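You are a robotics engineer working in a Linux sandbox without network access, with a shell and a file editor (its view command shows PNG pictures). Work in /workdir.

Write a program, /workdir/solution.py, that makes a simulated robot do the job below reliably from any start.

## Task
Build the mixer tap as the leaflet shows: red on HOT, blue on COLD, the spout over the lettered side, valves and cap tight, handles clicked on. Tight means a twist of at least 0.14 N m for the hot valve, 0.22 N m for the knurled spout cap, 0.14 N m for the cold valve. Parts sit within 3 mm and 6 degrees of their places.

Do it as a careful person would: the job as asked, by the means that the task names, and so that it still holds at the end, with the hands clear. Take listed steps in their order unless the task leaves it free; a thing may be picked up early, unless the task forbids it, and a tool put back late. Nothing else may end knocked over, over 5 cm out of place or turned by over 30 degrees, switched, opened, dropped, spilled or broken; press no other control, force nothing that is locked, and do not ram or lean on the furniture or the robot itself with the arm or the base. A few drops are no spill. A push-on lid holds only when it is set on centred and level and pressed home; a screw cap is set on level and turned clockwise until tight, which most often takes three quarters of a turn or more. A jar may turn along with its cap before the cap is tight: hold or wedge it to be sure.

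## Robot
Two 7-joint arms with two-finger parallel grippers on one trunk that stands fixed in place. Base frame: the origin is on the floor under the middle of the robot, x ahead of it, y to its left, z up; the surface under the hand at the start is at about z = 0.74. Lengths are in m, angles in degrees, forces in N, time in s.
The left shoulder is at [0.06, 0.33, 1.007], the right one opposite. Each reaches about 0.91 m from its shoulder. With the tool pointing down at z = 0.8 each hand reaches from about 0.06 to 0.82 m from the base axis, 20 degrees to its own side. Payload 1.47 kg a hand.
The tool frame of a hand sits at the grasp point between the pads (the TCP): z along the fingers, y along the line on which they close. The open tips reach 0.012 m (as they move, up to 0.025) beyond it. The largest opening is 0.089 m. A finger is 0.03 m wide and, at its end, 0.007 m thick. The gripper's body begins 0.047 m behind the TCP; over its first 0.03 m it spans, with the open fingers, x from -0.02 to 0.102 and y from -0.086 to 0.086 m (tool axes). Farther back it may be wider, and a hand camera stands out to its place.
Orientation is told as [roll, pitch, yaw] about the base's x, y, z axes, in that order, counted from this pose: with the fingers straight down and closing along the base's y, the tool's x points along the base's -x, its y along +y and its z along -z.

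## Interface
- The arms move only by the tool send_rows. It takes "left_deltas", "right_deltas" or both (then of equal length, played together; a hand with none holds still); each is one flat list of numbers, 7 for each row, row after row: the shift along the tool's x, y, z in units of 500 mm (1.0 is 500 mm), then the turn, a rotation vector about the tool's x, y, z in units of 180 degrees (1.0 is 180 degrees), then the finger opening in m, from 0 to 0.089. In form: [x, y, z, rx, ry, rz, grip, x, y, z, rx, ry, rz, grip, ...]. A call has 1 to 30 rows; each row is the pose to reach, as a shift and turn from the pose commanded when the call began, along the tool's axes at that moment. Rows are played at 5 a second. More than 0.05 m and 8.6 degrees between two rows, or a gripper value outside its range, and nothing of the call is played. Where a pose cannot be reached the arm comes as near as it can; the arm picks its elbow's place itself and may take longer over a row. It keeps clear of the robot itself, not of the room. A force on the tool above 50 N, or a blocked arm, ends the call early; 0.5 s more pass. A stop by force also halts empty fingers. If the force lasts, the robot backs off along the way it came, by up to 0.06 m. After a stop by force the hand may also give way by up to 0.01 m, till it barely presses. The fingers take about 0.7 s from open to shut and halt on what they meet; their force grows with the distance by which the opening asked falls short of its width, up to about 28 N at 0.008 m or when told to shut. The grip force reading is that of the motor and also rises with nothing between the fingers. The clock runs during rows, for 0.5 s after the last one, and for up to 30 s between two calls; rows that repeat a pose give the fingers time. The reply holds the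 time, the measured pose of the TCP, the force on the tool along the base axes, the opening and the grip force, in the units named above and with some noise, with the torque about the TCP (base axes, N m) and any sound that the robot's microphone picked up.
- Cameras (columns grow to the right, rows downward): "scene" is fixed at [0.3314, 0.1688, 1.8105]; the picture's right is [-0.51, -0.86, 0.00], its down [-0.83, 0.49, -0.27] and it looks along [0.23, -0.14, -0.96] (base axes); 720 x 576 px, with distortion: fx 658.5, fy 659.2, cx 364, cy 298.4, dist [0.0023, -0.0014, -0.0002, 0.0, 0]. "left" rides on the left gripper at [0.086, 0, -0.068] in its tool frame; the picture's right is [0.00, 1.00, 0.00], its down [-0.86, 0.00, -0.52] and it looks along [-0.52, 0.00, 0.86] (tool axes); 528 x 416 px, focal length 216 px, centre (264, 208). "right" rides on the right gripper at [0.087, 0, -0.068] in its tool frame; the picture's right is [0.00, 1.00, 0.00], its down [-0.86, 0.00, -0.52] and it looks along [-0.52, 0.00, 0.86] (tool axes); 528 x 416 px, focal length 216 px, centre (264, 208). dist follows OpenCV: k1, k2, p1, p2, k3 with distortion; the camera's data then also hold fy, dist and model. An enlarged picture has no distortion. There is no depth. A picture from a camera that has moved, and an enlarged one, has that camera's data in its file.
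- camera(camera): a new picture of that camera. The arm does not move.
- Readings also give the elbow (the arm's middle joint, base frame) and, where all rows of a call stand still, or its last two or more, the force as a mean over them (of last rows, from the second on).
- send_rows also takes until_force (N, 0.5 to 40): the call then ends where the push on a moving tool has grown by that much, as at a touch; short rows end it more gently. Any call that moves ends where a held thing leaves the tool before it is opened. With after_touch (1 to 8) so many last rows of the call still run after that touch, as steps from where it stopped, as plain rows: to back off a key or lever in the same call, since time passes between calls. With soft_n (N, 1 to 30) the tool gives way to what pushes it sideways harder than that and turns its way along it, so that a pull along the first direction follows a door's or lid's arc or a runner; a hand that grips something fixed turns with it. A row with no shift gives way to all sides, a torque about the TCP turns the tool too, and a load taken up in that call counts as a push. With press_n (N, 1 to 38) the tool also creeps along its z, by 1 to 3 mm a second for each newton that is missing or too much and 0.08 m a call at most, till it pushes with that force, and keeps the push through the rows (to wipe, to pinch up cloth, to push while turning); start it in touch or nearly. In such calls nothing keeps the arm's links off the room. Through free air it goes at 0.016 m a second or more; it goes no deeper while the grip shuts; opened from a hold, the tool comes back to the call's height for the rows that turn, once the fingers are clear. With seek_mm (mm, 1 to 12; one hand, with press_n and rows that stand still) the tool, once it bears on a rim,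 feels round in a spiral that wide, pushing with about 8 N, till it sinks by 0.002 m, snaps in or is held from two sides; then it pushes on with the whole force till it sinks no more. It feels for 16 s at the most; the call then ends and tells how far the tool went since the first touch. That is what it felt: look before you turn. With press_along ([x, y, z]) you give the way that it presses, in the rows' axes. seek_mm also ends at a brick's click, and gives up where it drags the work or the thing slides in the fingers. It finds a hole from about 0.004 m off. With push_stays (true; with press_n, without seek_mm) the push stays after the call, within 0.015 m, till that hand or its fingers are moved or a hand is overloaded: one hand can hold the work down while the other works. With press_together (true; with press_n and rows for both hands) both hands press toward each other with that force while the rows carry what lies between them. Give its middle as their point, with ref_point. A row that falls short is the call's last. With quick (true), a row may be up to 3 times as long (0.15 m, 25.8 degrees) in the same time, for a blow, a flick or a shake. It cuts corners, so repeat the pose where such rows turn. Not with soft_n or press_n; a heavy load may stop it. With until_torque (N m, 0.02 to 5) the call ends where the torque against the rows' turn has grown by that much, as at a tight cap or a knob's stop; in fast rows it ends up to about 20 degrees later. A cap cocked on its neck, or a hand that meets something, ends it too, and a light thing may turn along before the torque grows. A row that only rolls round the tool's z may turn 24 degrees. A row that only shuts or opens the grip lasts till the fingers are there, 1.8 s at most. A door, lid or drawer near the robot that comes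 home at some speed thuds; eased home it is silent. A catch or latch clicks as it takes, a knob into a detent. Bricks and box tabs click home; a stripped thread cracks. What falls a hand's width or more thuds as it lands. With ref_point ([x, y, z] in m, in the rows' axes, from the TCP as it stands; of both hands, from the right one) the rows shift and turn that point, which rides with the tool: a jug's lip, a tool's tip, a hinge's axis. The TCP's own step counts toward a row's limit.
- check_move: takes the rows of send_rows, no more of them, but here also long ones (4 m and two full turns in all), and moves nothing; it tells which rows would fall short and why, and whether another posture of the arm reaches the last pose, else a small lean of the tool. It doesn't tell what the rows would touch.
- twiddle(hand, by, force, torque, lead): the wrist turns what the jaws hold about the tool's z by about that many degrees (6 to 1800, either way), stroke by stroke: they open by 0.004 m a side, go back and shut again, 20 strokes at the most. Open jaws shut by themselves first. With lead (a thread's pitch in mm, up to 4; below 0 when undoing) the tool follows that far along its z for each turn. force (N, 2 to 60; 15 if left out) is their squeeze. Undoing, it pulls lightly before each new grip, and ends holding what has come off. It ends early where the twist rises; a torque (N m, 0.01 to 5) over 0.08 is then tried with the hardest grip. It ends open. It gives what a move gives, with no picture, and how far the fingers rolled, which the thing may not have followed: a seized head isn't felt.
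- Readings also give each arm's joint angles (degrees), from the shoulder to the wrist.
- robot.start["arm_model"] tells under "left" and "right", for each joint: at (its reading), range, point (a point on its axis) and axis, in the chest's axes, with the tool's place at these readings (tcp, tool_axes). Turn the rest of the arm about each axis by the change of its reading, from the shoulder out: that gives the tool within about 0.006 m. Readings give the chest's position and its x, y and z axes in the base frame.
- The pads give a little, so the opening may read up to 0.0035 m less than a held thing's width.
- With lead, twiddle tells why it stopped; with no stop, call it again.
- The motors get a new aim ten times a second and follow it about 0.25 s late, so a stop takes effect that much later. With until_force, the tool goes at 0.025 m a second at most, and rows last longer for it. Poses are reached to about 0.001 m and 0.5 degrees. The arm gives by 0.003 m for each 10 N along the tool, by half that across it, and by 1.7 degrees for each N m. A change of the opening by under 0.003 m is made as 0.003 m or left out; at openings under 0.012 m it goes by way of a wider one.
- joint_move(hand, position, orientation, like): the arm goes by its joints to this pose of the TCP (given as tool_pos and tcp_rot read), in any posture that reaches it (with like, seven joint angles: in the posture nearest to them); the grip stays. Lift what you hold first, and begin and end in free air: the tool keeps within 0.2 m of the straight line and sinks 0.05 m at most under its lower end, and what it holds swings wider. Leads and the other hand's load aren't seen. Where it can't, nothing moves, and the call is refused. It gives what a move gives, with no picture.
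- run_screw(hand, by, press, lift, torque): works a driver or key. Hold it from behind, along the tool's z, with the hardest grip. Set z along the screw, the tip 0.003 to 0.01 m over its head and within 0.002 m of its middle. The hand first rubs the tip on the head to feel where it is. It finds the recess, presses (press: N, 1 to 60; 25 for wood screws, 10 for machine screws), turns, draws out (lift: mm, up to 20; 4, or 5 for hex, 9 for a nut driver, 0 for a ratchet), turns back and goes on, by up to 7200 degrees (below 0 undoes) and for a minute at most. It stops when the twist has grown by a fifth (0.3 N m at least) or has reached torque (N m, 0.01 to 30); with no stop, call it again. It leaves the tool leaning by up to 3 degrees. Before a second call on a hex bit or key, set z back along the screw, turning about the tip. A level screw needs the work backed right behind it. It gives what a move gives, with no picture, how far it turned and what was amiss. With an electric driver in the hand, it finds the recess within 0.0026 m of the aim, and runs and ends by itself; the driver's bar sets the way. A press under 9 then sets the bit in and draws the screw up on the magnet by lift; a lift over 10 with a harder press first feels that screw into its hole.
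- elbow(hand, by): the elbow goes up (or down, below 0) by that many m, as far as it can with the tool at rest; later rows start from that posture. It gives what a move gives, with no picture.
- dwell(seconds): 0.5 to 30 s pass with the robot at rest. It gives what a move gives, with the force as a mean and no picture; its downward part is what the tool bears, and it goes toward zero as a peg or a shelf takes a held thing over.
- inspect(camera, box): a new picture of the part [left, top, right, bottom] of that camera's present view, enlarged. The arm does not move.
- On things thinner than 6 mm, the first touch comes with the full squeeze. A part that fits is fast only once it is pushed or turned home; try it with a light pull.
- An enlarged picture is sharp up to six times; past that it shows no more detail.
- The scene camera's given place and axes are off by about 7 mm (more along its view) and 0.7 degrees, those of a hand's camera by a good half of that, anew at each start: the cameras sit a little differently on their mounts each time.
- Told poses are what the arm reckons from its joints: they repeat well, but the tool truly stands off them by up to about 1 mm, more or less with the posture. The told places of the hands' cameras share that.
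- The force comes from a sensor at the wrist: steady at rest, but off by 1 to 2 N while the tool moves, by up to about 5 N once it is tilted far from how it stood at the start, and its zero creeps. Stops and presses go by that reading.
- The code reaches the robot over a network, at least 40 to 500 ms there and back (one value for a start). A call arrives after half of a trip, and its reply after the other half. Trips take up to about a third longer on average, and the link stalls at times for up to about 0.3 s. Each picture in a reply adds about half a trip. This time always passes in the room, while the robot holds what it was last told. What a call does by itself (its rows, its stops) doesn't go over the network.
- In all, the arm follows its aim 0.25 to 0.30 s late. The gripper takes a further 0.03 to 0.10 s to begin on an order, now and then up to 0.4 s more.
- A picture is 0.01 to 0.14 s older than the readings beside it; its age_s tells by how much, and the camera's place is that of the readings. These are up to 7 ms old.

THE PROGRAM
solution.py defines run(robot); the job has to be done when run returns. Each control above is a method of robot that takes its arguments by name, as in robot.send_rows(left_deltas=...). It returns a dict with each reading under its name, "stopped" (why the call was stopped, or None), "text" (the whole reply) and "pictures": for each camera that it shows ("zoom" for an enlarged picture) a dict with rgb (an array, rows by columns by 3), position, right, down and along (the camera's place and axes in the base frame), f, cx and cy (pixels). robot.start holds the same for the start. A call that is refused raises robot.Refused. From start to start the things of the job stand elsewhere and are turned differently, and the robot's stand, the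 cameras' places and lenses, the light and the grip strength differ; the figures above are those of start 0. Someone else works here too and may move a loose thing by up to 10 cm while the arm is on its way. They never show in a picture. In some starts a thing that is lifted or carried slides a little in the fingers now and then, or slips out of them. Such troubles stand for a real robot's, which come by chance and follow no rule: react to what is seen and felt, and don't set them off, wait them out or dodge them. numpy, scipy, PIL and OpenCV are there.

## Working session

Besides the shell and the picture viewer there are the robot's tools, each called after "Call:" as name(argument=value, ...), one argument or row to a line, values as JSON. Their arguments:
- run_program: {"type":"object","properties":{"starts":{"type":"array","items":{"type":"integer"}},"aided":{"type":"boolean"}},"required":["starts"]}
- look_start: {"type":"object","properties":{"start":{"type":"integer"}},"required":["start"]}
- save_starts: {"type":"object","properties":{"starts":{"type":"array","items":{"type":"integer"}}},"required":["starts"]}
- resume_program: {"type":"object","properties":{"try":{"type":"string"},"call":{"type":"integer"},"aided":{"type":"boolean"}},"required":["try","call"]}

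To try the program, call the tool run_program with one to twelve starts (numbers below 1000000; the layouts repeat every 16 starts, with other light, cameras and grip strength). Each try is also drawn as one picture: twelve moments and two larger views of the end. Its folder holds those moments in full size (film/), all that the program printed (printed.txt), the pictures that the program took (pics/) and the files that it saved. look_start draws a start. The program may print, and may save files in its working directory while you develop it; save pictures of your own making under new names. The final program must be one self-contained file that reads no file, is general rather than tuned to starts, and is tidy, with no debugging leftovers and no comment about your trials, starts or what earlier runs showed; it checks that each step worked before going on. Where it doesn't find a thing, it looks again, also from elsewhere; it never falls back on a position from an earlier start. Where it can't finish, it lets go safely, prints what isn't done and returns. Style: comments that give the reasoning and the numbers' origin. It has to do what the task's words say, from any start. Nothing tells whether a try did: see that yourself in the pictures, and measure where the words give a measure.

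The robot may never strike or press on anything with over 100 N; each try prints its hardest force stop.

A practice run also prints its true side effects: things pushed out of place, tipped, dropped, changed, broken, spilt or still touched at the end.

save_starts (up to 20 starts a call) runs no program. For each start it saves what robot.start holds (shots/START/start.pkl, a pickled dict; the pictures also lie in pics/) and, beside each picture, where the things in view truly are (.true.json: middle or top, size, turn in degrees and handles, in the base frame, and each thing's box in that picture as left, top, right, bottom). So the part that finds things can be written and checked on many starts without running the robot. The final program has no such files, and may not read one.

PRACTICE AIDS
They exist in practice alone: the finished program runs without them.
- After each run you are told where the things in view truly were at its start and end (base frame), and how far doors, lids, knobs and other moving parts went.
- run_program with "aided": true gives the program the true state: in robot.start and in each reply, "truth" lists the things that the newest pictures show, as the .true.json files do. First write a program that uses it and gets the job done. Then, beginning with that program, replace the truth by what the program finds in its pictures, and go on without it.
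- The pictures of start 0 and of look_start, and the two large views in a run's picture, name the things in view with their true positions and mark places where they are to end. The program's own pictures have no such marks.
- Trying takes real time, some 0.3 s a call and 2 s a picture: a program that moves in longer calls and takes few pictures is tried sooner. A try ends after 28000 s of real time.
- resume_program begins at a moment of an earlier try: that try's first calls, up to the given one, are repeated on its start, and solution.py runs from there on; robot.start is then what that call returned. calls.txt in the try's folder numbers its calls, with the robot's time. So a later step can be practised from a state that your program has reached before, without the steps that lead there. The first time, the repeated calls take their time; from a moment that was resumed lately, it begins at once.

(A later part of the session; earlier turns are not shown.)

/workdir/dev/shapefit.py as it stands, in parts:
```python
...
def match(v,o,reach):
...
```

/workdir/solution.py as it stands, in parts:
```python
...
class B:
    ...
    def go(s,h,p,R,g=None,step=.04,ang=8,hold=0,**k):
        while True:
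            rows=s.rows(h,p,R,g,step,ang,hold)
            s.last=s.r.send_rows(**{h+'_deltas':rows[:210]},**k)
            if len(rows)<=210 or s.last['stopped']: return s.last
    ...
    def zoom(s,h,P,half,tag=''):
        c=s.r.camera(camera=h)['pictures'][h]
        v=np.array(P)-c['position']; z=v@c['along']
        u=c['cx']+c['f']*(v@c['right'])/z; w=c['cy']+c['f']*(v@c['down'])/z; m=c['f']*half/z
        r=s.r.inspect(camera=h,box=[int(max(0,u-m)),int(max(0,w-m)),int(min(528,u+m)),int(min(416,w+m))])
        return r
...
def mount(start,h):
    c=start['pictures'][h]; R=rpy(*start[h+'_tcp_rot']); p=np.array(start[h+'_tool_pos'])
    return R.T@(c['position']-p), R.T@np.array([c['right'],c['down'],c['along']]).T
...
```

```bash
mkdir -p /workdir/dev/src && cd /workdir && cat > dev/src/a_geometry.py <<'E'
"""Build the mixer tap as its leaflet shows.

Every thing on the table has a small measured model: edges for the cameras and
solids for clearance.  The hand cameras are calibrated on the deck, each part is
found by fitting its edges, and it is looked at again before it is gripped, in
the fingers, and after it is let go.  Lengths are in mm and angles in degrees;
metres appear only in the calls to the robot.  Poses are 4 x 4 matrices.
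"""
import itertools

import cv2
import numpy as np
from scipy.spatial.transform import Rotation

TABLE = 740.0       # height of the table top, from the robot's description
UP = np.array([0.0, 0.0, 1.0])


class Trouble(Exception):
    """A step went wrong in a way that a fresh look and a new attempt may mend."""


# ------------------------------------------------------------------ geometry

def shift(x=0.0, y=0.0, z=0.0):
    pose = np.eye(4)
    pose[:3, 3] = x, y, z
    return pose


def turn(x=0.0, y=0.0, z=0.0):
    """The turn given by a rotation vector in degrees."""
    pose = np.eye(4)
    pose[:3, :3] = cv2.Rodrigues(np.radians([x, y, z], dtype=float))[0]
    return pose


def turn_of(pose):
    return Rotation.from_matrix(pose[:3, :3]).as_rotvec(degrees=True)


def inverse(pose):
    return shift(*(-pose[:3, 3] @ pose[:3, :3])) @ axes_of(pose).T


def axes_of(pose):
    axes = np.eye(4)
    axes[:3, :3] = pose[:3, :3]
    return axes


def apply(pose, points):
    return np.asarray(points, float) @ pose[:3, :3].T + pose[:3, 3]


def length(vectors):
    return np.sqrt(np.einsum('...i,...i', vectors, vectors))


def unit(vectors):
    vectors = np.asarray(vectors, float)
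    return vectors / np.maximum(length(vectors), 1e-9)[..., None]


def bearing(vector):
    return np.degrees(np.arctan2(vector[1], vector[0]))


def between(a, b):
    return np.degrees(np.arccos(np.clip(unit(a) @ unit(b), -1, 1)))


def wrapped(angle, period=360.0):
    return (angle + period / 2) % period - period / 2


def swing(a, b):
    """The shortest turn that takes direction a to direction b."""
    return turn(*(unit(np.cross(a, b)) * between(a, b)))


def grid(*ranges):
    return np.stack(np.meshgrid(*ranges, indexing='ij'), -1).reshape(-1, len(ranges))


def steps(half, step):
    count = int(round(half / step))
    return np.arange(-count, count + 1) * float(step)


class Shape:
    """Edges that a camera can see and solids that take up room, in a thing's own frame."""

    def __init__(self):
        self.points, self.tangents = np.zeros((0, 3)), np.zeros((0, 3))
        self.rods, self.balls, self.solids = [], [], []
        self.skin = np.zeros((0, 3))        # points on the solids, for clearance tests

    def _edge(self, points, tangents):
        self.points = np.vstack([self.points, points])
        self.tangents = np.vstack([self.tangents, np.broadcast_to(tangents, points.shape)])

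    def _solid(self, distance, skin):
        self.solids.append(distance)
        self.skin = np.vstack([self.skin, skin])
        self.middle = (self.skin.min(0) + self.skin.max(0)) / 2
        self.radius = length(self.skin - self.middle).max()

    @staticmethod
    def _spokes(count):
        angle = np.arange(count) * 2 * np.pi / count
        return np.c_[np.cos(angle), np.sin(angle), np.zeros(count)]

    def circles(self, *radius_height, at=(0, 0)):
        for radius, z in radius_height:
            spokes = self._spokes(int(16 + 1.3 * radius))
            self._edge(spokes * radius + [*at, z], np.cross(UP, spokes))
        return self

    def line(self, a, b, count):
        # The ends are left out, because corners are rounded.
        a, b = np.array(a, float), np.array(b, float)
        self._edge(np.linspace(a, b, count + 2)[1:-1], unit(b - a))
        return self

    def polygon(self, corners, count):
        for a, b in zip(corners, np.roll(corners, 1, axis=0)):
            self.line(a, b, count)
        return self

    def rod(self, a, b, radius, count=7):
        """A round bar, of which the camera sees two outlines that depend on where it stands."""
        self.rods.append((np.linspace(a, b, count + 2)[1:-1], unit(np.subtract(b, a)), radius))
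        return self

    def tube(self, inner, outer, low, high, at=(0, 0)):
        def distance(p):
            r = np.hypot(p[..., 0] - at[0], p[..., 1] - at[1])
            radial = np.maximum(r - outer, inner - r) if inner else r - outer
            axial = np.maximum(p[..., 2] - high, low - p[..., 2])
            return (np.hypot(np.maximum(radial, 0), np.maximum(axial, 0))
                    + np.minimum(np.maximum(radial, axial), 0))
        levels = np.linspace(low, high, int((high - low) / 12) + 2)
        self._solid(distance, np.vstack([self._spokes(18) * outer + [*at, z] for z in levels]))
        return self

    def box(self, low, high, pose=np.eye(4), pitch=12):
        low, high = np.minimum(low, high), np.maximum(low, high)
        back = inverse(pose)

        def distance(p):
            out = np.abs(apply(back, p) - (low + high) / 2) - (high - low) / 2
            return length(np.maximum(out, 0)) + np.minimum(out.max(-1), 0)
        lattice = grid(*[np.linspace(a, b, int((b - a) / pitch) + 2) for a, b in zip(low, high)])
        self._solid(distance, apply(pose, lattice[((lattice == low) | (lattice == high)).any(1)]))
        return self

    def capsule(self, a, b, radius):
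        a, b = np.array(a, float), np.array(b, float)

        def distance(p):
            along = np.clip((p - a) @ (b - a) / max((b - a) @ (b - a), 1e-9), 0, 1)
            return length(p - a - along[..., None] * (b - a)) - radius
        core = np.linspace(a, b, int(length(b - a) / 12) + 1 + bool((a != b).any()))
        rays = unit([r for r in grid(*[(-1, 0, 1)] * 3) if 0 < np.abs(r).sum() < 3])
        self._solid(distance, (core[:, None] + rays * radius).reshape(-1, 3))
        return self

    def distance(self, points):
        return np.min([solid(points) for solid in self.solids], axis=0)

    def outline(self, eye):
        """Edge points and their tangents as seen from `eye`, hidden ones included."""
        points, tangents = [self.points], [self.tangents]
        for core, axis, radius in self.rods:
            out = eye - core[0] - axis * ((eye - core[0]) @ axis)
            ratio = min(radius / max(length(out), 1e-6), 1.0)
            for side in (-1, 1):
                across = side * np.cross(axis, unit(out)) * np.sqrt(1 - ratio ** 2)
                points.append(core + radius * (unit(out) * ratio + across))
                tangents.append(np.tile(axis, (len(core), 1)))
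        for centre, radius in self.balls:
            spokes = apply(swing(UP, eye - centre), self._spokes(14))
            points.append(centre + spokes * radius)
            tangents.append(np.cross(unit(eye - centre), spokes))
        return np.vstack(points), np.vstack(tangents)


class Body:
    """A shape at a pose in the robot's base frame."""

    def __init__(self, shape, pose, name='', colour=None):
        self.shape, self.pose, self.name, self.colour = shape, pose, name, colour

    @property
    def middle(self):
        return apply(self.pose, self.shape.middle)

    @property
    def tilt(self):
        return between(self.pose[:3, 2], UP)

    def at(self, pose):
        return Body(self.shape, pose, self.name, self.colour)

    def skin(self):
        return apply(self.pose, self.shape.skin)

    def distance(self, points, cap=30.0):
        """Signed distance of the points from this body, counted up to `cap`."""
        local = apply(inverse(self.pose), points)
        near = ((local > self.shape.skin.min(0) - cap)
                & (local < self.shape.skin.max(0) + cap)).all(-1)
        result = np.full(near.shape, cap)
        if near.any():
            result[near] = np.minimum(self.shape.distance(local[near]), cap)
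        return result


def gap(body, others):
    """The least distance from a body to the table and to the other bodies."""
    skin = body.skin()
    least = skin[:, 2].min() - TABLE
    for other in others:
        if length(other.middle - body.middle) < other.shape.radius + body.shape.radius + 30:
            least = min(least, other.distance(skin).min())
    return least

E
cat > dev/src/b_models.py <<'E'

# -------------------------------------------------------------------- models
# All sizes were measured on enlarged pictures of the parts.  A part's origin is the
# middle of its foot and its z is its axis; the deck's x runs from HOT to COLD and
# its lettered side is towards -y.

FITTING = {'red': (-88.0, 15.0), 'blue': (88.0, 15.0), 'post': (0.0, 15.0)}
LABEL = {'red': np.array([-88.0, -38.0, 33.7]), 'blue': np.array([88.0, -38.0, 33.7])}
TRAY_FLOOR = 4.0


def rectangle(middle, half_x, half_y):
    return np.array([[-1, -1, 0], [1, -1, 0], [1, 1, 0], [-1, 1, 0]]) * [half_x, half_y, 0] + middle


def deck_shape():
    shape = Shape().box((-125, -60, 0), (125, 60, 33), pitch=20)
    for colour in LABEL:
        at = FITTING[colour]
        shape.polygon(rectangle(LABEL[colour], 22.2, 11.05), 14)
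        shape.circles((14, 58), (12, 58), (10.75, 56.7), (15.5, 56.5), (15.5, 33), at=at)
        shape.rod((*at, 33), (*at, 56), 15.5)
        shape.tube(10.75, 15.5, 30, 56.5, at).tube(12, 14, 50, 58, at)
    at = FITTING['post']
    shape.circles((6.5, 108), (8, 95), (11, 92.7), (11, 41), (20, 41), (22, 39), at=at)
    shape.rod((*at, 41), (*at, 92), 11, 12).rod((*at, 95), (*at, 106), 8, 4)
    return shape.tube(0, 21, 33, 41, at).tube(0, 11, 41, 93, at).tube(0, 7.7, 93, 107, at)


def valve_shape():
    shape = Shape().circles((8.8, 0), (3, 56))
    shape.rod((0, 0, 2), (0, 0, 16), 10.1).rod((0, 0, 34), (0, 0, 55), 4, 9)
    corners = np.array([apply(turn(z=60 * k), (15.0, 0, 0)) for k in range(6)])
    shape.polygon(corners + 16 * UP, 6).polygon(corners + 33 * UP, 6)
    for corner in corners:
        shape.line(corner + 16 * UP, corner + 33 * UP, 8)
    for k in range(3):      # three crossed slabs make the hexagon, 26 across its flats
        shape.box((-7.5, -13, 16), (7.5, 13, 33.5), turn(z=60 * k))
    return shape.tube(0, 9.7, 0.5, 16).tube(0, 4, 33, 55.5)


def handle_shape():
    shape = Shape().circles((9, 28), (10.9, 0)).rod((0, 0, 0), (0, 0, 16), 10.9, 5)
    for k in range(4):
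        root, neck, ball = (apply(turn(z=90 * k), (r, 0, 18.2)) for r in (10.5, 17.5, 22.6))
        shape.rod(root, neck, 4.2, 3).capsule(root, neck, 4.2).capsule(ball, ball, 5.85)
        shape.balls.append((ball, 5.85))
    return shape.tube(0, 10.9, 0, 26).tube(0, 9, 26, 28)


def spout_shape():
    """The neck runs along +x."""
    shape = Shape().circles((19, 45), (13, 45), (11.5, 43.5), (19, 0))
    shape.rod((0, 0, 0), (0, 0, 45), 19, 10).tube(11.5, 19, 0, 44.5)
    neck = [(x, 0, z) for x, z in ((24, 24), (36, 24), (72, 58), (110, 58), (116, 50), (116, 38))]
    for a, b in zip(neck, neck[1:]):
        shape.capsule(a, b, 8.9)
        if length(np.subtract(a, b)) > 11:
            shape.rod(a, b, 8.9, int(length(np.subtract(a, b)) / 4))
    shape.circles((10.4, 21.5), (10.4, 35.6), at=(116, 0)).tube(0, 10.4, 21.5, 35.6, (116, 0))
    return shape.rod((116, 0, 21), (116, 0, 36), 10.4, 4)


def tray_shape():
    shape = Shape().box((-150, -140, 0), (150, 140, TRAY_FLOOR), pitch=100)
    for side in (-1, 1):
        shape.box((side * 150, -140, 0), (side * 145, 140, 14), pitch=100)
        shape.box((-150, side * 140, 0), (150, side * 135, 14), pitch=100)
    return shape.polygon(rectangle((0, 0, 12), 150, 140), 24)


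def leaflet_shape():
    """A card of 420 x 300 that leans back along +x from its lower edge."""
    lean = turn(y=28)
    shape = Shape().box((0, -210, 0), (4, 210, 300), lean, pitch=100)
    corners = [(0, -210, 0), (0, 210, 0), (0, 210, 300), (0, -210, 300)]
    return shape.polygon(apply(lean, corners), 30)


SHAPES = {
    'deck': deck_shape(), 'valve': valve_shape(), 'handle': handle_shape(),
    'spout': spout_shape(), 'tray': tray_shape(), 'leaflet': leaflet_shape(),
    'base ring': Shape().circles((23, 12), (16.2, 12), (26, 9), (26, 0), (16.2, 1.5))
                        .tube(16.2, 26, 0, 9).tube(16.2, 23, 9, 12),
    'glide ring': Shape().circles((19, 9), (11.6, 8), (19, 0), (11.6, 1)).tube(11.6, 19, 0, 9),
    'shroud': Shape().circles((5.1, 36), (19, 34.2), (20.5, 0)).rod((0, 0, 0), (0, 0, 30), 20.5, 9)
                     .tube(17, 20.5, 0, 31).tube(5.1, 19, 31, 34.2).tube(5.1, 8, 34, 36),
    'cap': Shape().circles((19, 16.8), (19, 0)).rod((0, 0, 1), (0, 0, 16), 19, 6)
                  .tube(0, 18.8, 0, 16.8).tube(0, 12, 16, 20.5).tube(0, 4, 20, 23),
    'collar': Shape().circles((15, 9.8), (10.9, 8.8), (15, 0)).tube(10.9, 15, 0, 9.8),
}


def tip_reach(width):
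    """How far the finger tips stand beyond the tool point.  The fingers swing on links of
    55 mm, which gives the 12 mm (open) to 25 mm of the robot's description."""
    return np.sqrt(55 ** 2 - (width / 2 - 9) ** 2) - 30


def hand_shape(width, camera):
    """The gripper at an opening, with its camera (a pose in the tool's frame) and the wrist."""
    shape, half, tip = Shape(), width / 2, tip_reach(width)
    for side in (-1, 1):
        shape.box((-15, side * half, tip - 46), (15, side * (half + 7), tip), pitch=4)
        shape.box((-9, side * (half + 7), tip - 46), (9, side * (half + 14), tip - 7), pitch=7)
        shape.box((-14, side * half, tip - 62), (14, side * (half + 20), tip - 40), pitch=9)
        shape.box((-8, side * half, -90), (8, side * (half + 42), tip - 58))
    shape.box((-22, -52, -85), (22, 52, -47), pitch=9)
    shape.box((-38, -55, -160), (38, 55, -85), pitch=20)
    shape.box((-60, -18, -128), (-30, 18, -76))
    shape.box((-17, -17, -26), (17, 17, 12), camera, pitch=9)
    return shape.tube(0, 48, -300, -160)

E
cat > dev/src/c_vision.py <<'E'

# -------------------------------------------------------------------- vision

# Priors of a fit, as standard deviations of shifts (mm) and turns (degrees) in x, y, z.
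STANDING = (20, 20, 0.02, 0.02, 0.02, 20)       # rests flat on a known surface
LEANING = (20, 20, 2, 6, 6, 20)                 # rests on it in some other way


class View:
    """A hand camera's picture.  Its pose includes the arm's present camera calibration."""

    def __init__(self, picture, arm):
        self.arm, self.rgb = arm, picture['rgb']
        self.focal = float(picture['f'])
        self.centre = np.array([picture['cx'], picture['cy']]) - 0.5    # pixel 0 spans 0 to 1
        self.told = camera_pose(picture)
        self.hand = Body(arm.shape(arm.width), arm.pose)
        self.maps = {}

    @property
    def pose(self):
        return self.told @ self.arm.correction

    def project(self, points):
        """Pixel positions of points, and the size of a pixel there."""
        local = apply(inverse(self.pose), points)
        depth = np.maximum(local[..., 2], 1.0)
        return local[..., :2] * (self.focal / depth)[..., None] + self.centre, depth / self.focal

    def ground(self, pixels, height):
        """Where the rays through these pixels meet a level plane."""
        pixels = np.asarray(pixels, float)
        rays = np.concatenate([(pixels - self.centre) / self.focal,
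                               np.ones_like(pixels[..., :1])], -1) @ self.pose[:3, :3].T
        eye = self.pose[:3, 3]
        return eye + rays * ((height - eye[2]) / np.minimum(rays[..., 2], -1e-3))[..., None]

    def inside(self, pixels, margin=3):
        return ((pixels > margin) & (pixels < np.array(self.rgb.shape[1::-1]) - 1 - margin)).all(-1)

    def tone(self):
        # The square root evens out the contrast of edges in light and in shade.
        if 'tone' not in self.maps:
            self.maps['tone'] = np.sqrt(self.rgb.astype(np.float32))
        return self.maps['tone']

    def directions(self, blur):
        """Edge directions as (cos, sin) of twice the angle: length 1 at a clear edge, 0 on
        plain ground.  `blur` (pixels) is how far off an edge still counts."""
        blur = 2 ** (round(2 * np.log2(max(blur, 0.7))) / 2)
        if blur not in self.maps:
            smooth = cv2.GaussianBlur(self.tone(), (0, 0), max(0.6, 0.6 * blur))
            gx, gy = (cv2.Sobel(smooth, cv2.CV_32F, *order) / 8 for order in ((1, 0), (0, 1)))
            xx, yy, xy = (cv2.GaussianBlur((a * b).sum(2), (0, 0), 0.6 * blur)
                          for a, b in ((gx, gx), (gy, gy), (gx, gy)))
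            # Grain and the wood's figure set the floor under which a gradient is no edge.
            total = xx + yy + 5 * np.median(xx + yy) + (0.1 / max(1.0, 0.6 * blur)) ** 2
            self.maps[blur] = np.dstack([(xx - yy) / total, 2 * xy / total])
        return self.maps[blur]

    def mask(self, colour):
        """1 where the picture has that colour.  The bounds keep out wood, brass and teal."""
        if colour not in self.maps:
            r, g, b = np.moveaxis(cv2.GaussianBlur(self.rgb, (0, 0), 0.8).astype(np.float32), 2, 0)
            if colour == 'red':
                found = (r > 1.6 * g + 12) & (r - g > 4 * (g - b))
            else:
                found = (b > 1.25 * r + 12) & (b - g > 0.3 * (b - r))
            self.maps[colour] = found.astype(np.float32)
        return self.maps[colour]

    def unhidden(self, points, bodies, near=0.0):
        """Which points have a free line of sight, tested in steps along it from `near` on."""
        eye = self.pose[:3, 3]
        along = np.r_[1:6, 6:20:2, 20:130:5]
        rays = points[:, None] + unit(eye - points)[:, None] * along[along > near][:, None]
        free = np.ones(len(points), bool)
        for body in bodies:
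            free &= (body.distance(rays, cap=1.0) > -0.25).all(1)
        return free

    def past_hand(self, points):
        """Which points the gripper leaves in view, with 1 mm to spare."""
        if 'hand' not in self.maps:
            eye = self.pose[:3, 3]
            cells = grid(np.arange(0, self.rgb.shape[0], 4), np.arange(0, self.rgb.shape[1], 4))
            rays = unit(np.c_[(cells[:, ::-1] - self.centre) / self.focal, np.ones(len(cells))])
            rays = rays @ self.pose[:3, :3].T
            depth = np.full(len(cells), 45.0)       # start beyond the camera's own housing
            going = np.ones(len(cells), bool)
            for _ in range(24):                     # each ray strides by its distance to the hand
                room = self.hand.distance(eye + rays[going] * depth[going, None]) - 1
                depth[going] += np.maximum(room, 0)
                going[going] = (room > 0.2) & (depth[going] < 170)
            depth[depth >= 170] = 1e4
            self.maps['hand'] = depth.reshape(-(-self.rgb.shape[0] // 4), -1).astype(np.float32)
        pixels = self.project(points)[0]
        reach = look_up(self.maps['hand'], pixels / 4, cv2.INTER_NEAREST, cv2.BORDER_REPLICATE)
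        return reach > length(points - self.pose[:3, 3]) - 3

    def edges(self, body, others=()):
        """The body's edge points that this view should show, with their tangents."""
        points, tangents = body.shape.outline(apply(inverse(body.pose), self.pose[:3, 3]))
        points, tangents = apply(body.pose, points), tangents @ body.pose[:3, :3].T
        shown = self.unhidden(points, [body, *others])
        return points[shown], tangents[shown]

    def normals(self, points, tangents):
        along = unit(self.project(points + 0.2 * tangents)[0] - self.project(points)[0])
        return np.stack([-along[..., 1], along[..., 0]], -1)

    def shows(self, points):
        return self.inside(self.project(points)[0]) & self.past_hand(points)


def camera_pose(picture):
    pose = shift(*(np.array(picture['position']) * 1000))
    axes = np.array([picture['right'], picture['down'], picture['along']]).T
    pose[:3, :3] = Rotation.from_matrix(axes).as_matrix()
    return pose


def look_up(image, pixels, how=cv2.INTER_LINEAR, border=cv2.BORDER_CONSTANT):
    flat = pixels.reshape(-1, 2).astype(np.float32)
    padded = np.resize(flat, (len(flat) // 1024 + 1, 1024, 2))     # remap wants a picture
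    values = cv2.remap(image, padded, None, how, borderMode=border)
    return values.reshape(-1, *image.shape[2:])[:len(flat)].reshape(pixels.shape[:-1] + image.shape[2:])


def support(body, views, offsets, tolerance, others=()):
    """For each offset of the body, how well the pictures bear out its edges: about 0.7 to 0.9
    where it is, under 0.4 elsewhere.  What is out of view counts against it up to a third."""
    total, count, expected = np.zeros(len(offsets)), np.zeros(len(offsets)), 1.0
    for view in views:
        points, tangents = view.edges(body, others)
        if not len(points):
            continue
        expected = max(expected, len(points))
        normal = view.normals(points, tangents)
        wanted = np.c_[normal[:, 0] ** 2 - normal[:, 1] ** 2, 2 * normal[:, 0] * normal[:, 1]]
        directions = view.directions(tolerance / view.project(body.middle)[1])
        moved = points + offsets[:, None]
        shown = view.shows(moved)
        found = (look_up(directions, view.project(moved)[0]) * wanted).sum(-1)
        total += (found * shown).sum(1)
        count += shown.sum(1)
    return total / np.maximum(count, 0.6 * expected)


def tint(body, views, others=()):
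    """The share of a coloured part's coloured surface that shows its colour."""
    skin = body.shape.skin
    if body.name == 'valve':
        skin = skin[np.hypot(skin[:, 0], skin[:, 1]) > 12]
    points = apply(body.pose, body.shape.middle + 0.8 * (skin - body.shape.middle))
    values = []
    for view in views:
        shown = view.shows(points) & view.unhidden(points, others)
        values.extend(look_up(view.mask(body.colour), view.project(points[shown])[0]))
    return np.mean(values) if values else 0.0


def match_edges(view, points, tangents, reach):
    """For each point the best edge within `reach` mm across its tangent: how far off it lies
    (mm), how that changes as the point moves, and how much it is to be trusted."""
    pixels, size = view.project(points)
    normal = view.normals(points, tangents)
    span = max(reach / np.median(size), 2.0)
    offsets = steps(span + 1, 0.5)
    if 'fine' not in view.maps:
        view.maps['fine'] = cv2.GaussianBlur(view.tone(), (0, 0), 1.0)
    profile = look_up(view.maps['fine'], pixels[:, None] + normal[:, None] * offsets[:, None],
                      cv2.INTER_CUBIC, cv2.BORDER_REPLICATE)
    slope = length(profile[:, 2:] - profile[:, :-2])
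    before, here, after = slope[:, :-2], slope[:, 1:-1], slope[:, 2:]
    merit = here * (here > before) * (here >= after) * np.exp(-1.5 * (offsets[2:-2] / span) ** 2)
    best = np.arange(len(points)), merit.argmax(1)
    bend = np.minimum(before[best] - 2 * here[best] + after[best], -1e-6)
    off = offsets[2:-2][best[1]] + np.clip(0.25 * (before[best] - after[best]) / bend, -0.5, 0.5)
    across = np.c_[normal, -(normal * (pixels - view.centre)).sum(1) / view.focal]
    trust = np.minimum(here[best] / 0.6, 1) * (merit[best] > 0.12)
    # Neighbouring points share their errors, so each counts for less than its 0.3 pixels.
    return off * size, across @ view.pose[:3, :3].T, trust / np.maximum(1.4 * size, 0.2) ** 2


def fit(body, views, reaches, prior, others=(), frame=np.eye(4), calibrate=None):
    """Move the body onto the edges in the views, by robust least squares over shrinking
    `reaches`.  `prior` is along the axes of `frame`.  With `calibrate`, the mounting of that
    arm's camera is solved for too."""
    body = body.at(body.pose)
    # The cameras sit off by some 4 mm (more along their view) and 0.4 degrees.
    spread = np.r_[prior, (5, 5, 9, 0.5, 0.5, 0.5) if calibrate else [1e-6] * 6]
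    moved = np.zeros(12)
    for reach in reaches:
        pivot = shift(*body.middle) @ axes_of(frame)
        rows, offs, weights = [np.zeros((0, 12))], [[]], [[]]
        for view in views:
            points, tangents = view.edges(body, others)
            shown = view.shows(points)
            if shown.sum() < 6:
                continue
            off, across, weight = match_edges(view, points[shown], tangents[shown], reach)
            columns = []
            for base, sign in ((pivot, 1), (view.pose, -1)):
                local, push = apply(inverse(base), points[shown]), sign * across @ base[:3, :3]
                columns += [push, np.radians(np.cross(local, push))]
            rows.append(np.hstack(columns))
            offs.append(off)
            weights.append(weight)
        rows, offs, weights = np.vstack(rows), np.concatenate(offs), np.concatenate(weights)
        step = np.zeros(12)
        for scale in (reach, reach / 2, reach / 4, reach / 4):
            robust = weights / (1 + ((rows @ step - offs) / scale) ** 2)
            step = np.linalg.solve(rows.T @ (rows * robust[:, None]) + np.diag(spread ** -2.0),
                                   rows.T @ (robust * offs) - moved / spread ** 2)
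        moved += step
        body.pose = pivot @ shift(*step[:3]) @ turn(*step[3:6]) @ inverse(pivot) @ body.pose
        if calibrate:
            calibrate.correction = calibrate.correction @ shift(*step[6:9]) @ turn(*step[9:])
    return body

E
cat > dev/src/d_arm.py <<'E'

# ---------------------------------------------------------------------- arms

DOWN = np.diag([-1.0, 1.0, -1.0, 1.0])      # the tool's axes at roll, pitch and yaw 0
OPEN = 89.0
SHUT = 0.0


def tool_pose(position, yaw, lean=(0.0, 0.0)):
    """The tool at a yaw, then leant by a level rotation vector."""
    return shift(*position) @ turn(*lean) @ turn(z=yaw) @ DOWN


def yaw_and_lean(pose):
    lean = swing(-UP, pose[:3, 2])
    return bearing(-(lean.T @ pose)[:3, 0]), turn_of(lean)[:2]


class Arm:
    def __init__(self, robot, side):
        self.robot, self.side = robot, side
        self.sign = 1 if side == 'left' else -1
        model, chest = robot.start['arm_model'][side], robot.start['chest position']
        self.shoulder = (np.array(model['point'][1]) + chest) * 1000
        self.reply = robot.start
        self.grip = OPEN
        self.picture = robot.start['pictures'][side]
        self.mount = inverse(self.pose) @ camera_pose(self.picture)
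        self.correction = np.eye(4)
        self.shapes = {}

    def read(self, name):
        return np.array(self.reply[f'{self.side}_{name}'])

    @property
    def pose(self):
        pose = shift(*(self.read('tool_pos') * 1000))
        pose[:3, :3] = Rotation.from_euler('xyz', self.read('tcp_rot'), degrees=True).as_matrix()
        return pose @ DOWN

    @property
    def width(self):
        return float(self.read('gripper_width')) * 1000

    def shape(self, width):
        width = int(round(width))
        if width not in self.shapes:
            self.shapes[width] = hand_shape(width, self.mount)
        return self.shapes[width]

    def posture(self, pose):
        """With the elbow up: the reach to spare (mm), the wrist's bend, and the last joint's
        angle from the middle of its range.  From the arm's model: upper arm 298, forearm 351,
        then 76 across and 247 along the tool."""
        axis = pose[:3, 2]
        out = pose[:3, 3] - 247 * axis - self.shoulder
        out = out - 76 * unit(out - axis * (out @ axis))
        span = length(out)
        dip = np.arccos(np.clip((351 ** 2 + span ** 2 - 298 ** 2) / (2 * 351 * span), -1, 1))
        dip += np.radians(13)       # the forearm is cranked by 77 mm in 343
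        under = unit(unit(out) * unit(out)[2] - UP)
        forearm = unit(out) * np.cos(dip) + under * np.sin(dip)
        return 649 - span, between(forearm, axis), bearing(forearm @ pose[:3, :3])

    def ease(self, pose):
        """How comfortably the arm takes this pose: below 0 it can't, 1 is as good as any."""
        spare, bend, roll = self.posture(pose)
        return min((spare - 3) / 40, (bend - 22) / 20, (160 - abs(roll)) / 35, 1.0)

    def send(self, poses, **options):
        """Play rows through these poses, 30 to a call; returns why it stopped, if it did."""
        for first in range(0, len(poses), 30):
            back, rows = inverse(self.pose), []
            for pose in poses[first:first + 30]:
                step = back @ pose
                rows += [*(step[:3, 3] / 500), *(turn_of(step) / 180), self.grip / 1000]
            self.reply = self.robot.send_rows(
                **{f'{self.side}_deltas': [float(value) for value in rows]}, **options)
            if self.reply['stopped']:
                return self.reply['stopped']
        return None

    def way(self, start, goal, stride=35.0):
        """Poses along the straight way to the goal.  The yaw goes the way round on which the
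        camera never points at the shoulder, for there the last joint meets its end."""
        ends = []
        for pose in (start, goal):
            yaw, lean = yaw_and_lean(pose)
            nominal = bearing(pose[:3, 3] - self.shoulder) + 180 * self.sign + self.posture(pose)[2]
            ends.append(np.r_[pose[:3, 3], nominal + wrapped(yaw - nominal), lean])
        change = ends[1] - ends[0]
        # Rows may differ by 50 mm and 8.6 degrees; the first also makes up a tracking error.
        count = int(max(length(change[:3]) / stride, length(change[3:]) / 7.5)) + 1
        return [tool_pose(v[:3], v[3], v[4:]) for v in np.linspace(*ends, count + 1)[1:]]

    def error(self, goal):
        step = inverse(self.pose) @ goal
        return length(step[:3, 3]), length(turn_of(step))

    def move(self, *goals, stride=35.0, exact=False):
        """Go through the goals in straight lines.  `exact` makes up for the tracking error."""
        poses = [self.pose]
        for goal in goals:
            poses += self.way(poses[-1], goal, stride)
        stopped = self.send(poses[1:] + poses[-1:])
        for _ in range(2):
            miss, twist = self.error(goals[-1])
            if stopped or (miss < 0.35 and twist < 0.3 if exact else miss < 3 and twist < 2):
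                break
            stopped = self.send(self.way(self.pose, goals[-1], 15) + [goals[-1]])
        miss, twist = self.error(goals[-1])
        if stopped or miss > 4 or twist > 3:
            raise Trouble(f'the {self.side} arm {stopped or "fell short"}')

    def set_grip(self, width):
        self.grip = float(np.clip(width, SHUT, OPEN))
        self.send([self.pose] * 2)

    def aim(self, point, yaw, distance, slant=None):
        """The tool pose from which the camera looks straight at a point, `slant` degrees off
        the vertical; left out, the tool stays upright."""
        pose = tool_pose((0, 0, 0), yaw)
        if slant is not None:
            pose = pose @ turn(y=between(self.mount[:3, 2], UP) - slant)
        return shift(*(point - apply(pose @ self.mount, distance * UP))) @ pose

    def view(self, points=None):
        """A picture enlarged to hold the points; the sharpest it gets is 6 times."""
        size = np.array(self.picture['rgb'].shape[1::-1], float)
        low, high = np.zeros(2), size
        if points is not None:
            local = apply(inverse(self.pose @ self.mount @ self.correction), points)
            pixels = local[:, :2] / np.maximum(local[:, 2:], 1) * self.picture['f']
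            pixels = np.clip(pixels + (self.picture['cx'], self.picture['cy']), 0, size)
            box = size * np.clip((np.ptp(pixels, axis=0) / size).max(), 1 / 6, 1)
            low = np.clip((pixels.min(0) + pixels.max(0) - box) / 2, 0, size - box)
            high = low + box
        reply = self.robot.inspect(camera=self.side, box=[int(round(v)) for v in (*low, *high)])
        return View(reply['pictures']['zoom'], self)

E
cat > dev/build.py <<'E'
import sys,glob
s=''.join(open(f).read() for f in sorted(glob.glob('/workdir/dev/src/*.py')))
open('/workdir/dev/core.py','w').write(s)
for f in sys.argv[1:]: s+='\n'+open(f).read()
open('/workdir/solution.py','w').write(s)
E
python3 dev/build.py; cd dev; python3 - <<'E'
from core import *
import pickle,re
class R: start=pickle.load(open('../shots/0/start.pkl','rb'))
A={s:Arm(R,s) for s in('left','right')}
for l in open('../runs/004_start0/printed.txt'):
    m=re.match(r'(deck|L|R)\S* t=\S+ p=(\[.*?\]) r=(\[.*?\]).*q=(\[.*?\])',l)
    if m:
        a=A['right' if m[1]=='R' else 'left']; a.reply={a.side+'_tool_pos':eval(m[2]),a.side+'_tcp_rot':eval(m[3])}
        print(l.split()[0],np.round(a.posture(a.pose)),m[4],np.round(yaw_and_lean(a.pose)[0]-bearing(a.pose[:3,3]-a.shoulder)))
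for s in range(16):
    R.start=pickle.load(open(f'../shots/{s}/start.pkl','rb'))
    print(s,[(np.round(Arm(R,h).mount[:3,3]),np.round(turn_of(Arm(R,h).mount@turn(z=-90)))) for h in('left','right')], 'dist' in R.start['pictures']['left'])
E
```

```text
deck0 [ 137.   64. -153.] [34.7, 16.9, -9.1, 99.2, 3.0, 64.3, -155.2] 27.0
deck60 [102.  68. -91.] [42.7, 25.0, -17.2, 88.1, 7.8, 68.3, -95.9] 89.0
deck90 [ 12.  97. -48.] [50.2, 58.6, -24.1, 44.7, -3.4, 95.6, -56.3] 121.0
deck150 [102.  60.  -5.] [51.4, 23.5, -33.1, 88.0, 16.0, 61.8, -14.2] 176.0
deck230 [90. 68. 71.] [53.9, 34.2, -45.2, 83.4, 24.7, 72.4, 56.2] -109.0
deck270 [171.  53.  78.] [50.1, 26.1, -46.6, 105.2, 49.0, 63.2, 71.0] -72.0
deck300 [ -0. 114. 146.] [39.3, 66.4, -47.0, 21.9, 27.2, 116.1, 137.0] -36.0
L270 [127.  70.  48.] [106.8, -49.0, -119.6, 95.6, -15.6, 67.2, 77.9] -107.0
L200 [156.  54.  11.] [115.8, -43.1, -110.7, 101.8, -43.9, 67.4, 38.7] -169.0
L100 [159.  61. -55.] [134.9, -49.2, -109.0, 100.1, -64.9, 87.7, -36.4] 99.0
L45 [  66.   87. -155.] [122.8, -72.6, -98.4, 72.2, -48.4, 101.1, -120.1] 34.0
R-10 [393.  20.  62.] [62.2, -10.8, -44.3, 150.0, -75.1, 22.8, -85.8] -28.0
R-90 [107.  69.  55.] [53.8, 34.7, -36.1, 89.8, 2.3, 67.8, -69.4] -109.0
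R-170 [116.  62.  -1.] [48.6, 34.4, -47.9, 91.5, 27.3, 66.5, -15.4] -181.0
R-270 [168.  57. -71.] [46.2, 33.4, -60.6, 104.1, 50.6, 71.7, 56.4] 87.0
R-310 [  40.   94. -152.] [51.0, 62.5, -65.6, 61.9, 33.2, 99.6, 126.2] 37.0
0 [(array([ 86.,   1., -68.]), array([  0., -31.,   0.])), (array([ 86.,   1., -67.]), array([  0., -31.,   0.]))] False
1 [(array([ 88.,  -0., -67.]), array([  0., -31.,   0.])), (array([ 87.,  -0., -68.]), array([  0., -31.,   0.]))] False
2 [(array([ 86.,   1., -68.]), array([  0., -31.,  -0.])), (array([ 87.,   0., -67.]), array([ -0., -31.,  -0.]))] False
3 [(array([ 86.,   0., -68.]), array([ -0., -31.,  -0.])), (array([ 86.,   0., -67.]), array([ -0., -31.,  -0.]))] False
4 [(array([ 86.,  -0., -68.]), array([ -0., -31.,  -0.])), (array([ 86.,  -0., -67.]), array([ -0., -31.,   0.]))] False
5 [(array([ 87.,   0., -68.]), array([ -0., -31.,   0.])), (array([ 87.,   0., -67.]), array([ -0., -31.,  -0.]))] False
6 [(array([ 87.,   0., -68.]), array([  0., -31.,  -0.])), (array([ 87.,   0., -67.]), array([  0., -31.,  -0.]))] False
7 [(array([ 86.,  -0., -68.]), array([  0., -31.,   0.])), (array([ 86.,   0., -67.]), array([  0., -31.,   0.]))] False
8 [(array([ 86.,   0., -68.]), array([  0., -31.,  -0.])), (array([ 86.,   0., -67.]), array([  0., -31.,  -0.]))] False
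9 [(array([ 86.,  -1., -68.]), array([  0., -31.,  -0.])), (array([ 86.,  -1., -68.]), array([  0., -31.,  -0.]))] False
10 [(array([ 87.,   0., -67.]), array([  0., -31.,  -0.])), (array([ 87.,  -0., -67.]), array([  0., -31.,   0.]))] False
11 [(array([ 87.,   0., -68.]), array([  0., -31.,   0.])), (array([ 87.,   0., -67.]), array([  0., -31.,   0.]))] False
12 [(array([ 86.,  -1., -68.]), array([ -0., -31.,  -0.])), (array([ 86.,  -0., -67.]), array([ -0., -31.,  -0.]))] False
13 [(array([ 87.,   0., -68.]), array([  0., -31.,  -0.])), (array([ 87.,   0., -68.]), array([  0., -31.,  -0.]))] False
14 [(array([ 87.,  -0., -68.]), array([  0., -31.,   0.])), (array([ 87.,  -0., -68.]), array([  0., -31.,   0.]))] False
15 [(array([ 87.,   0., -68.]), array([  0., -31.,  -0.])), (array([ 87.,   0., -67.]), array([  0., -31.,  -0.]))] False
```

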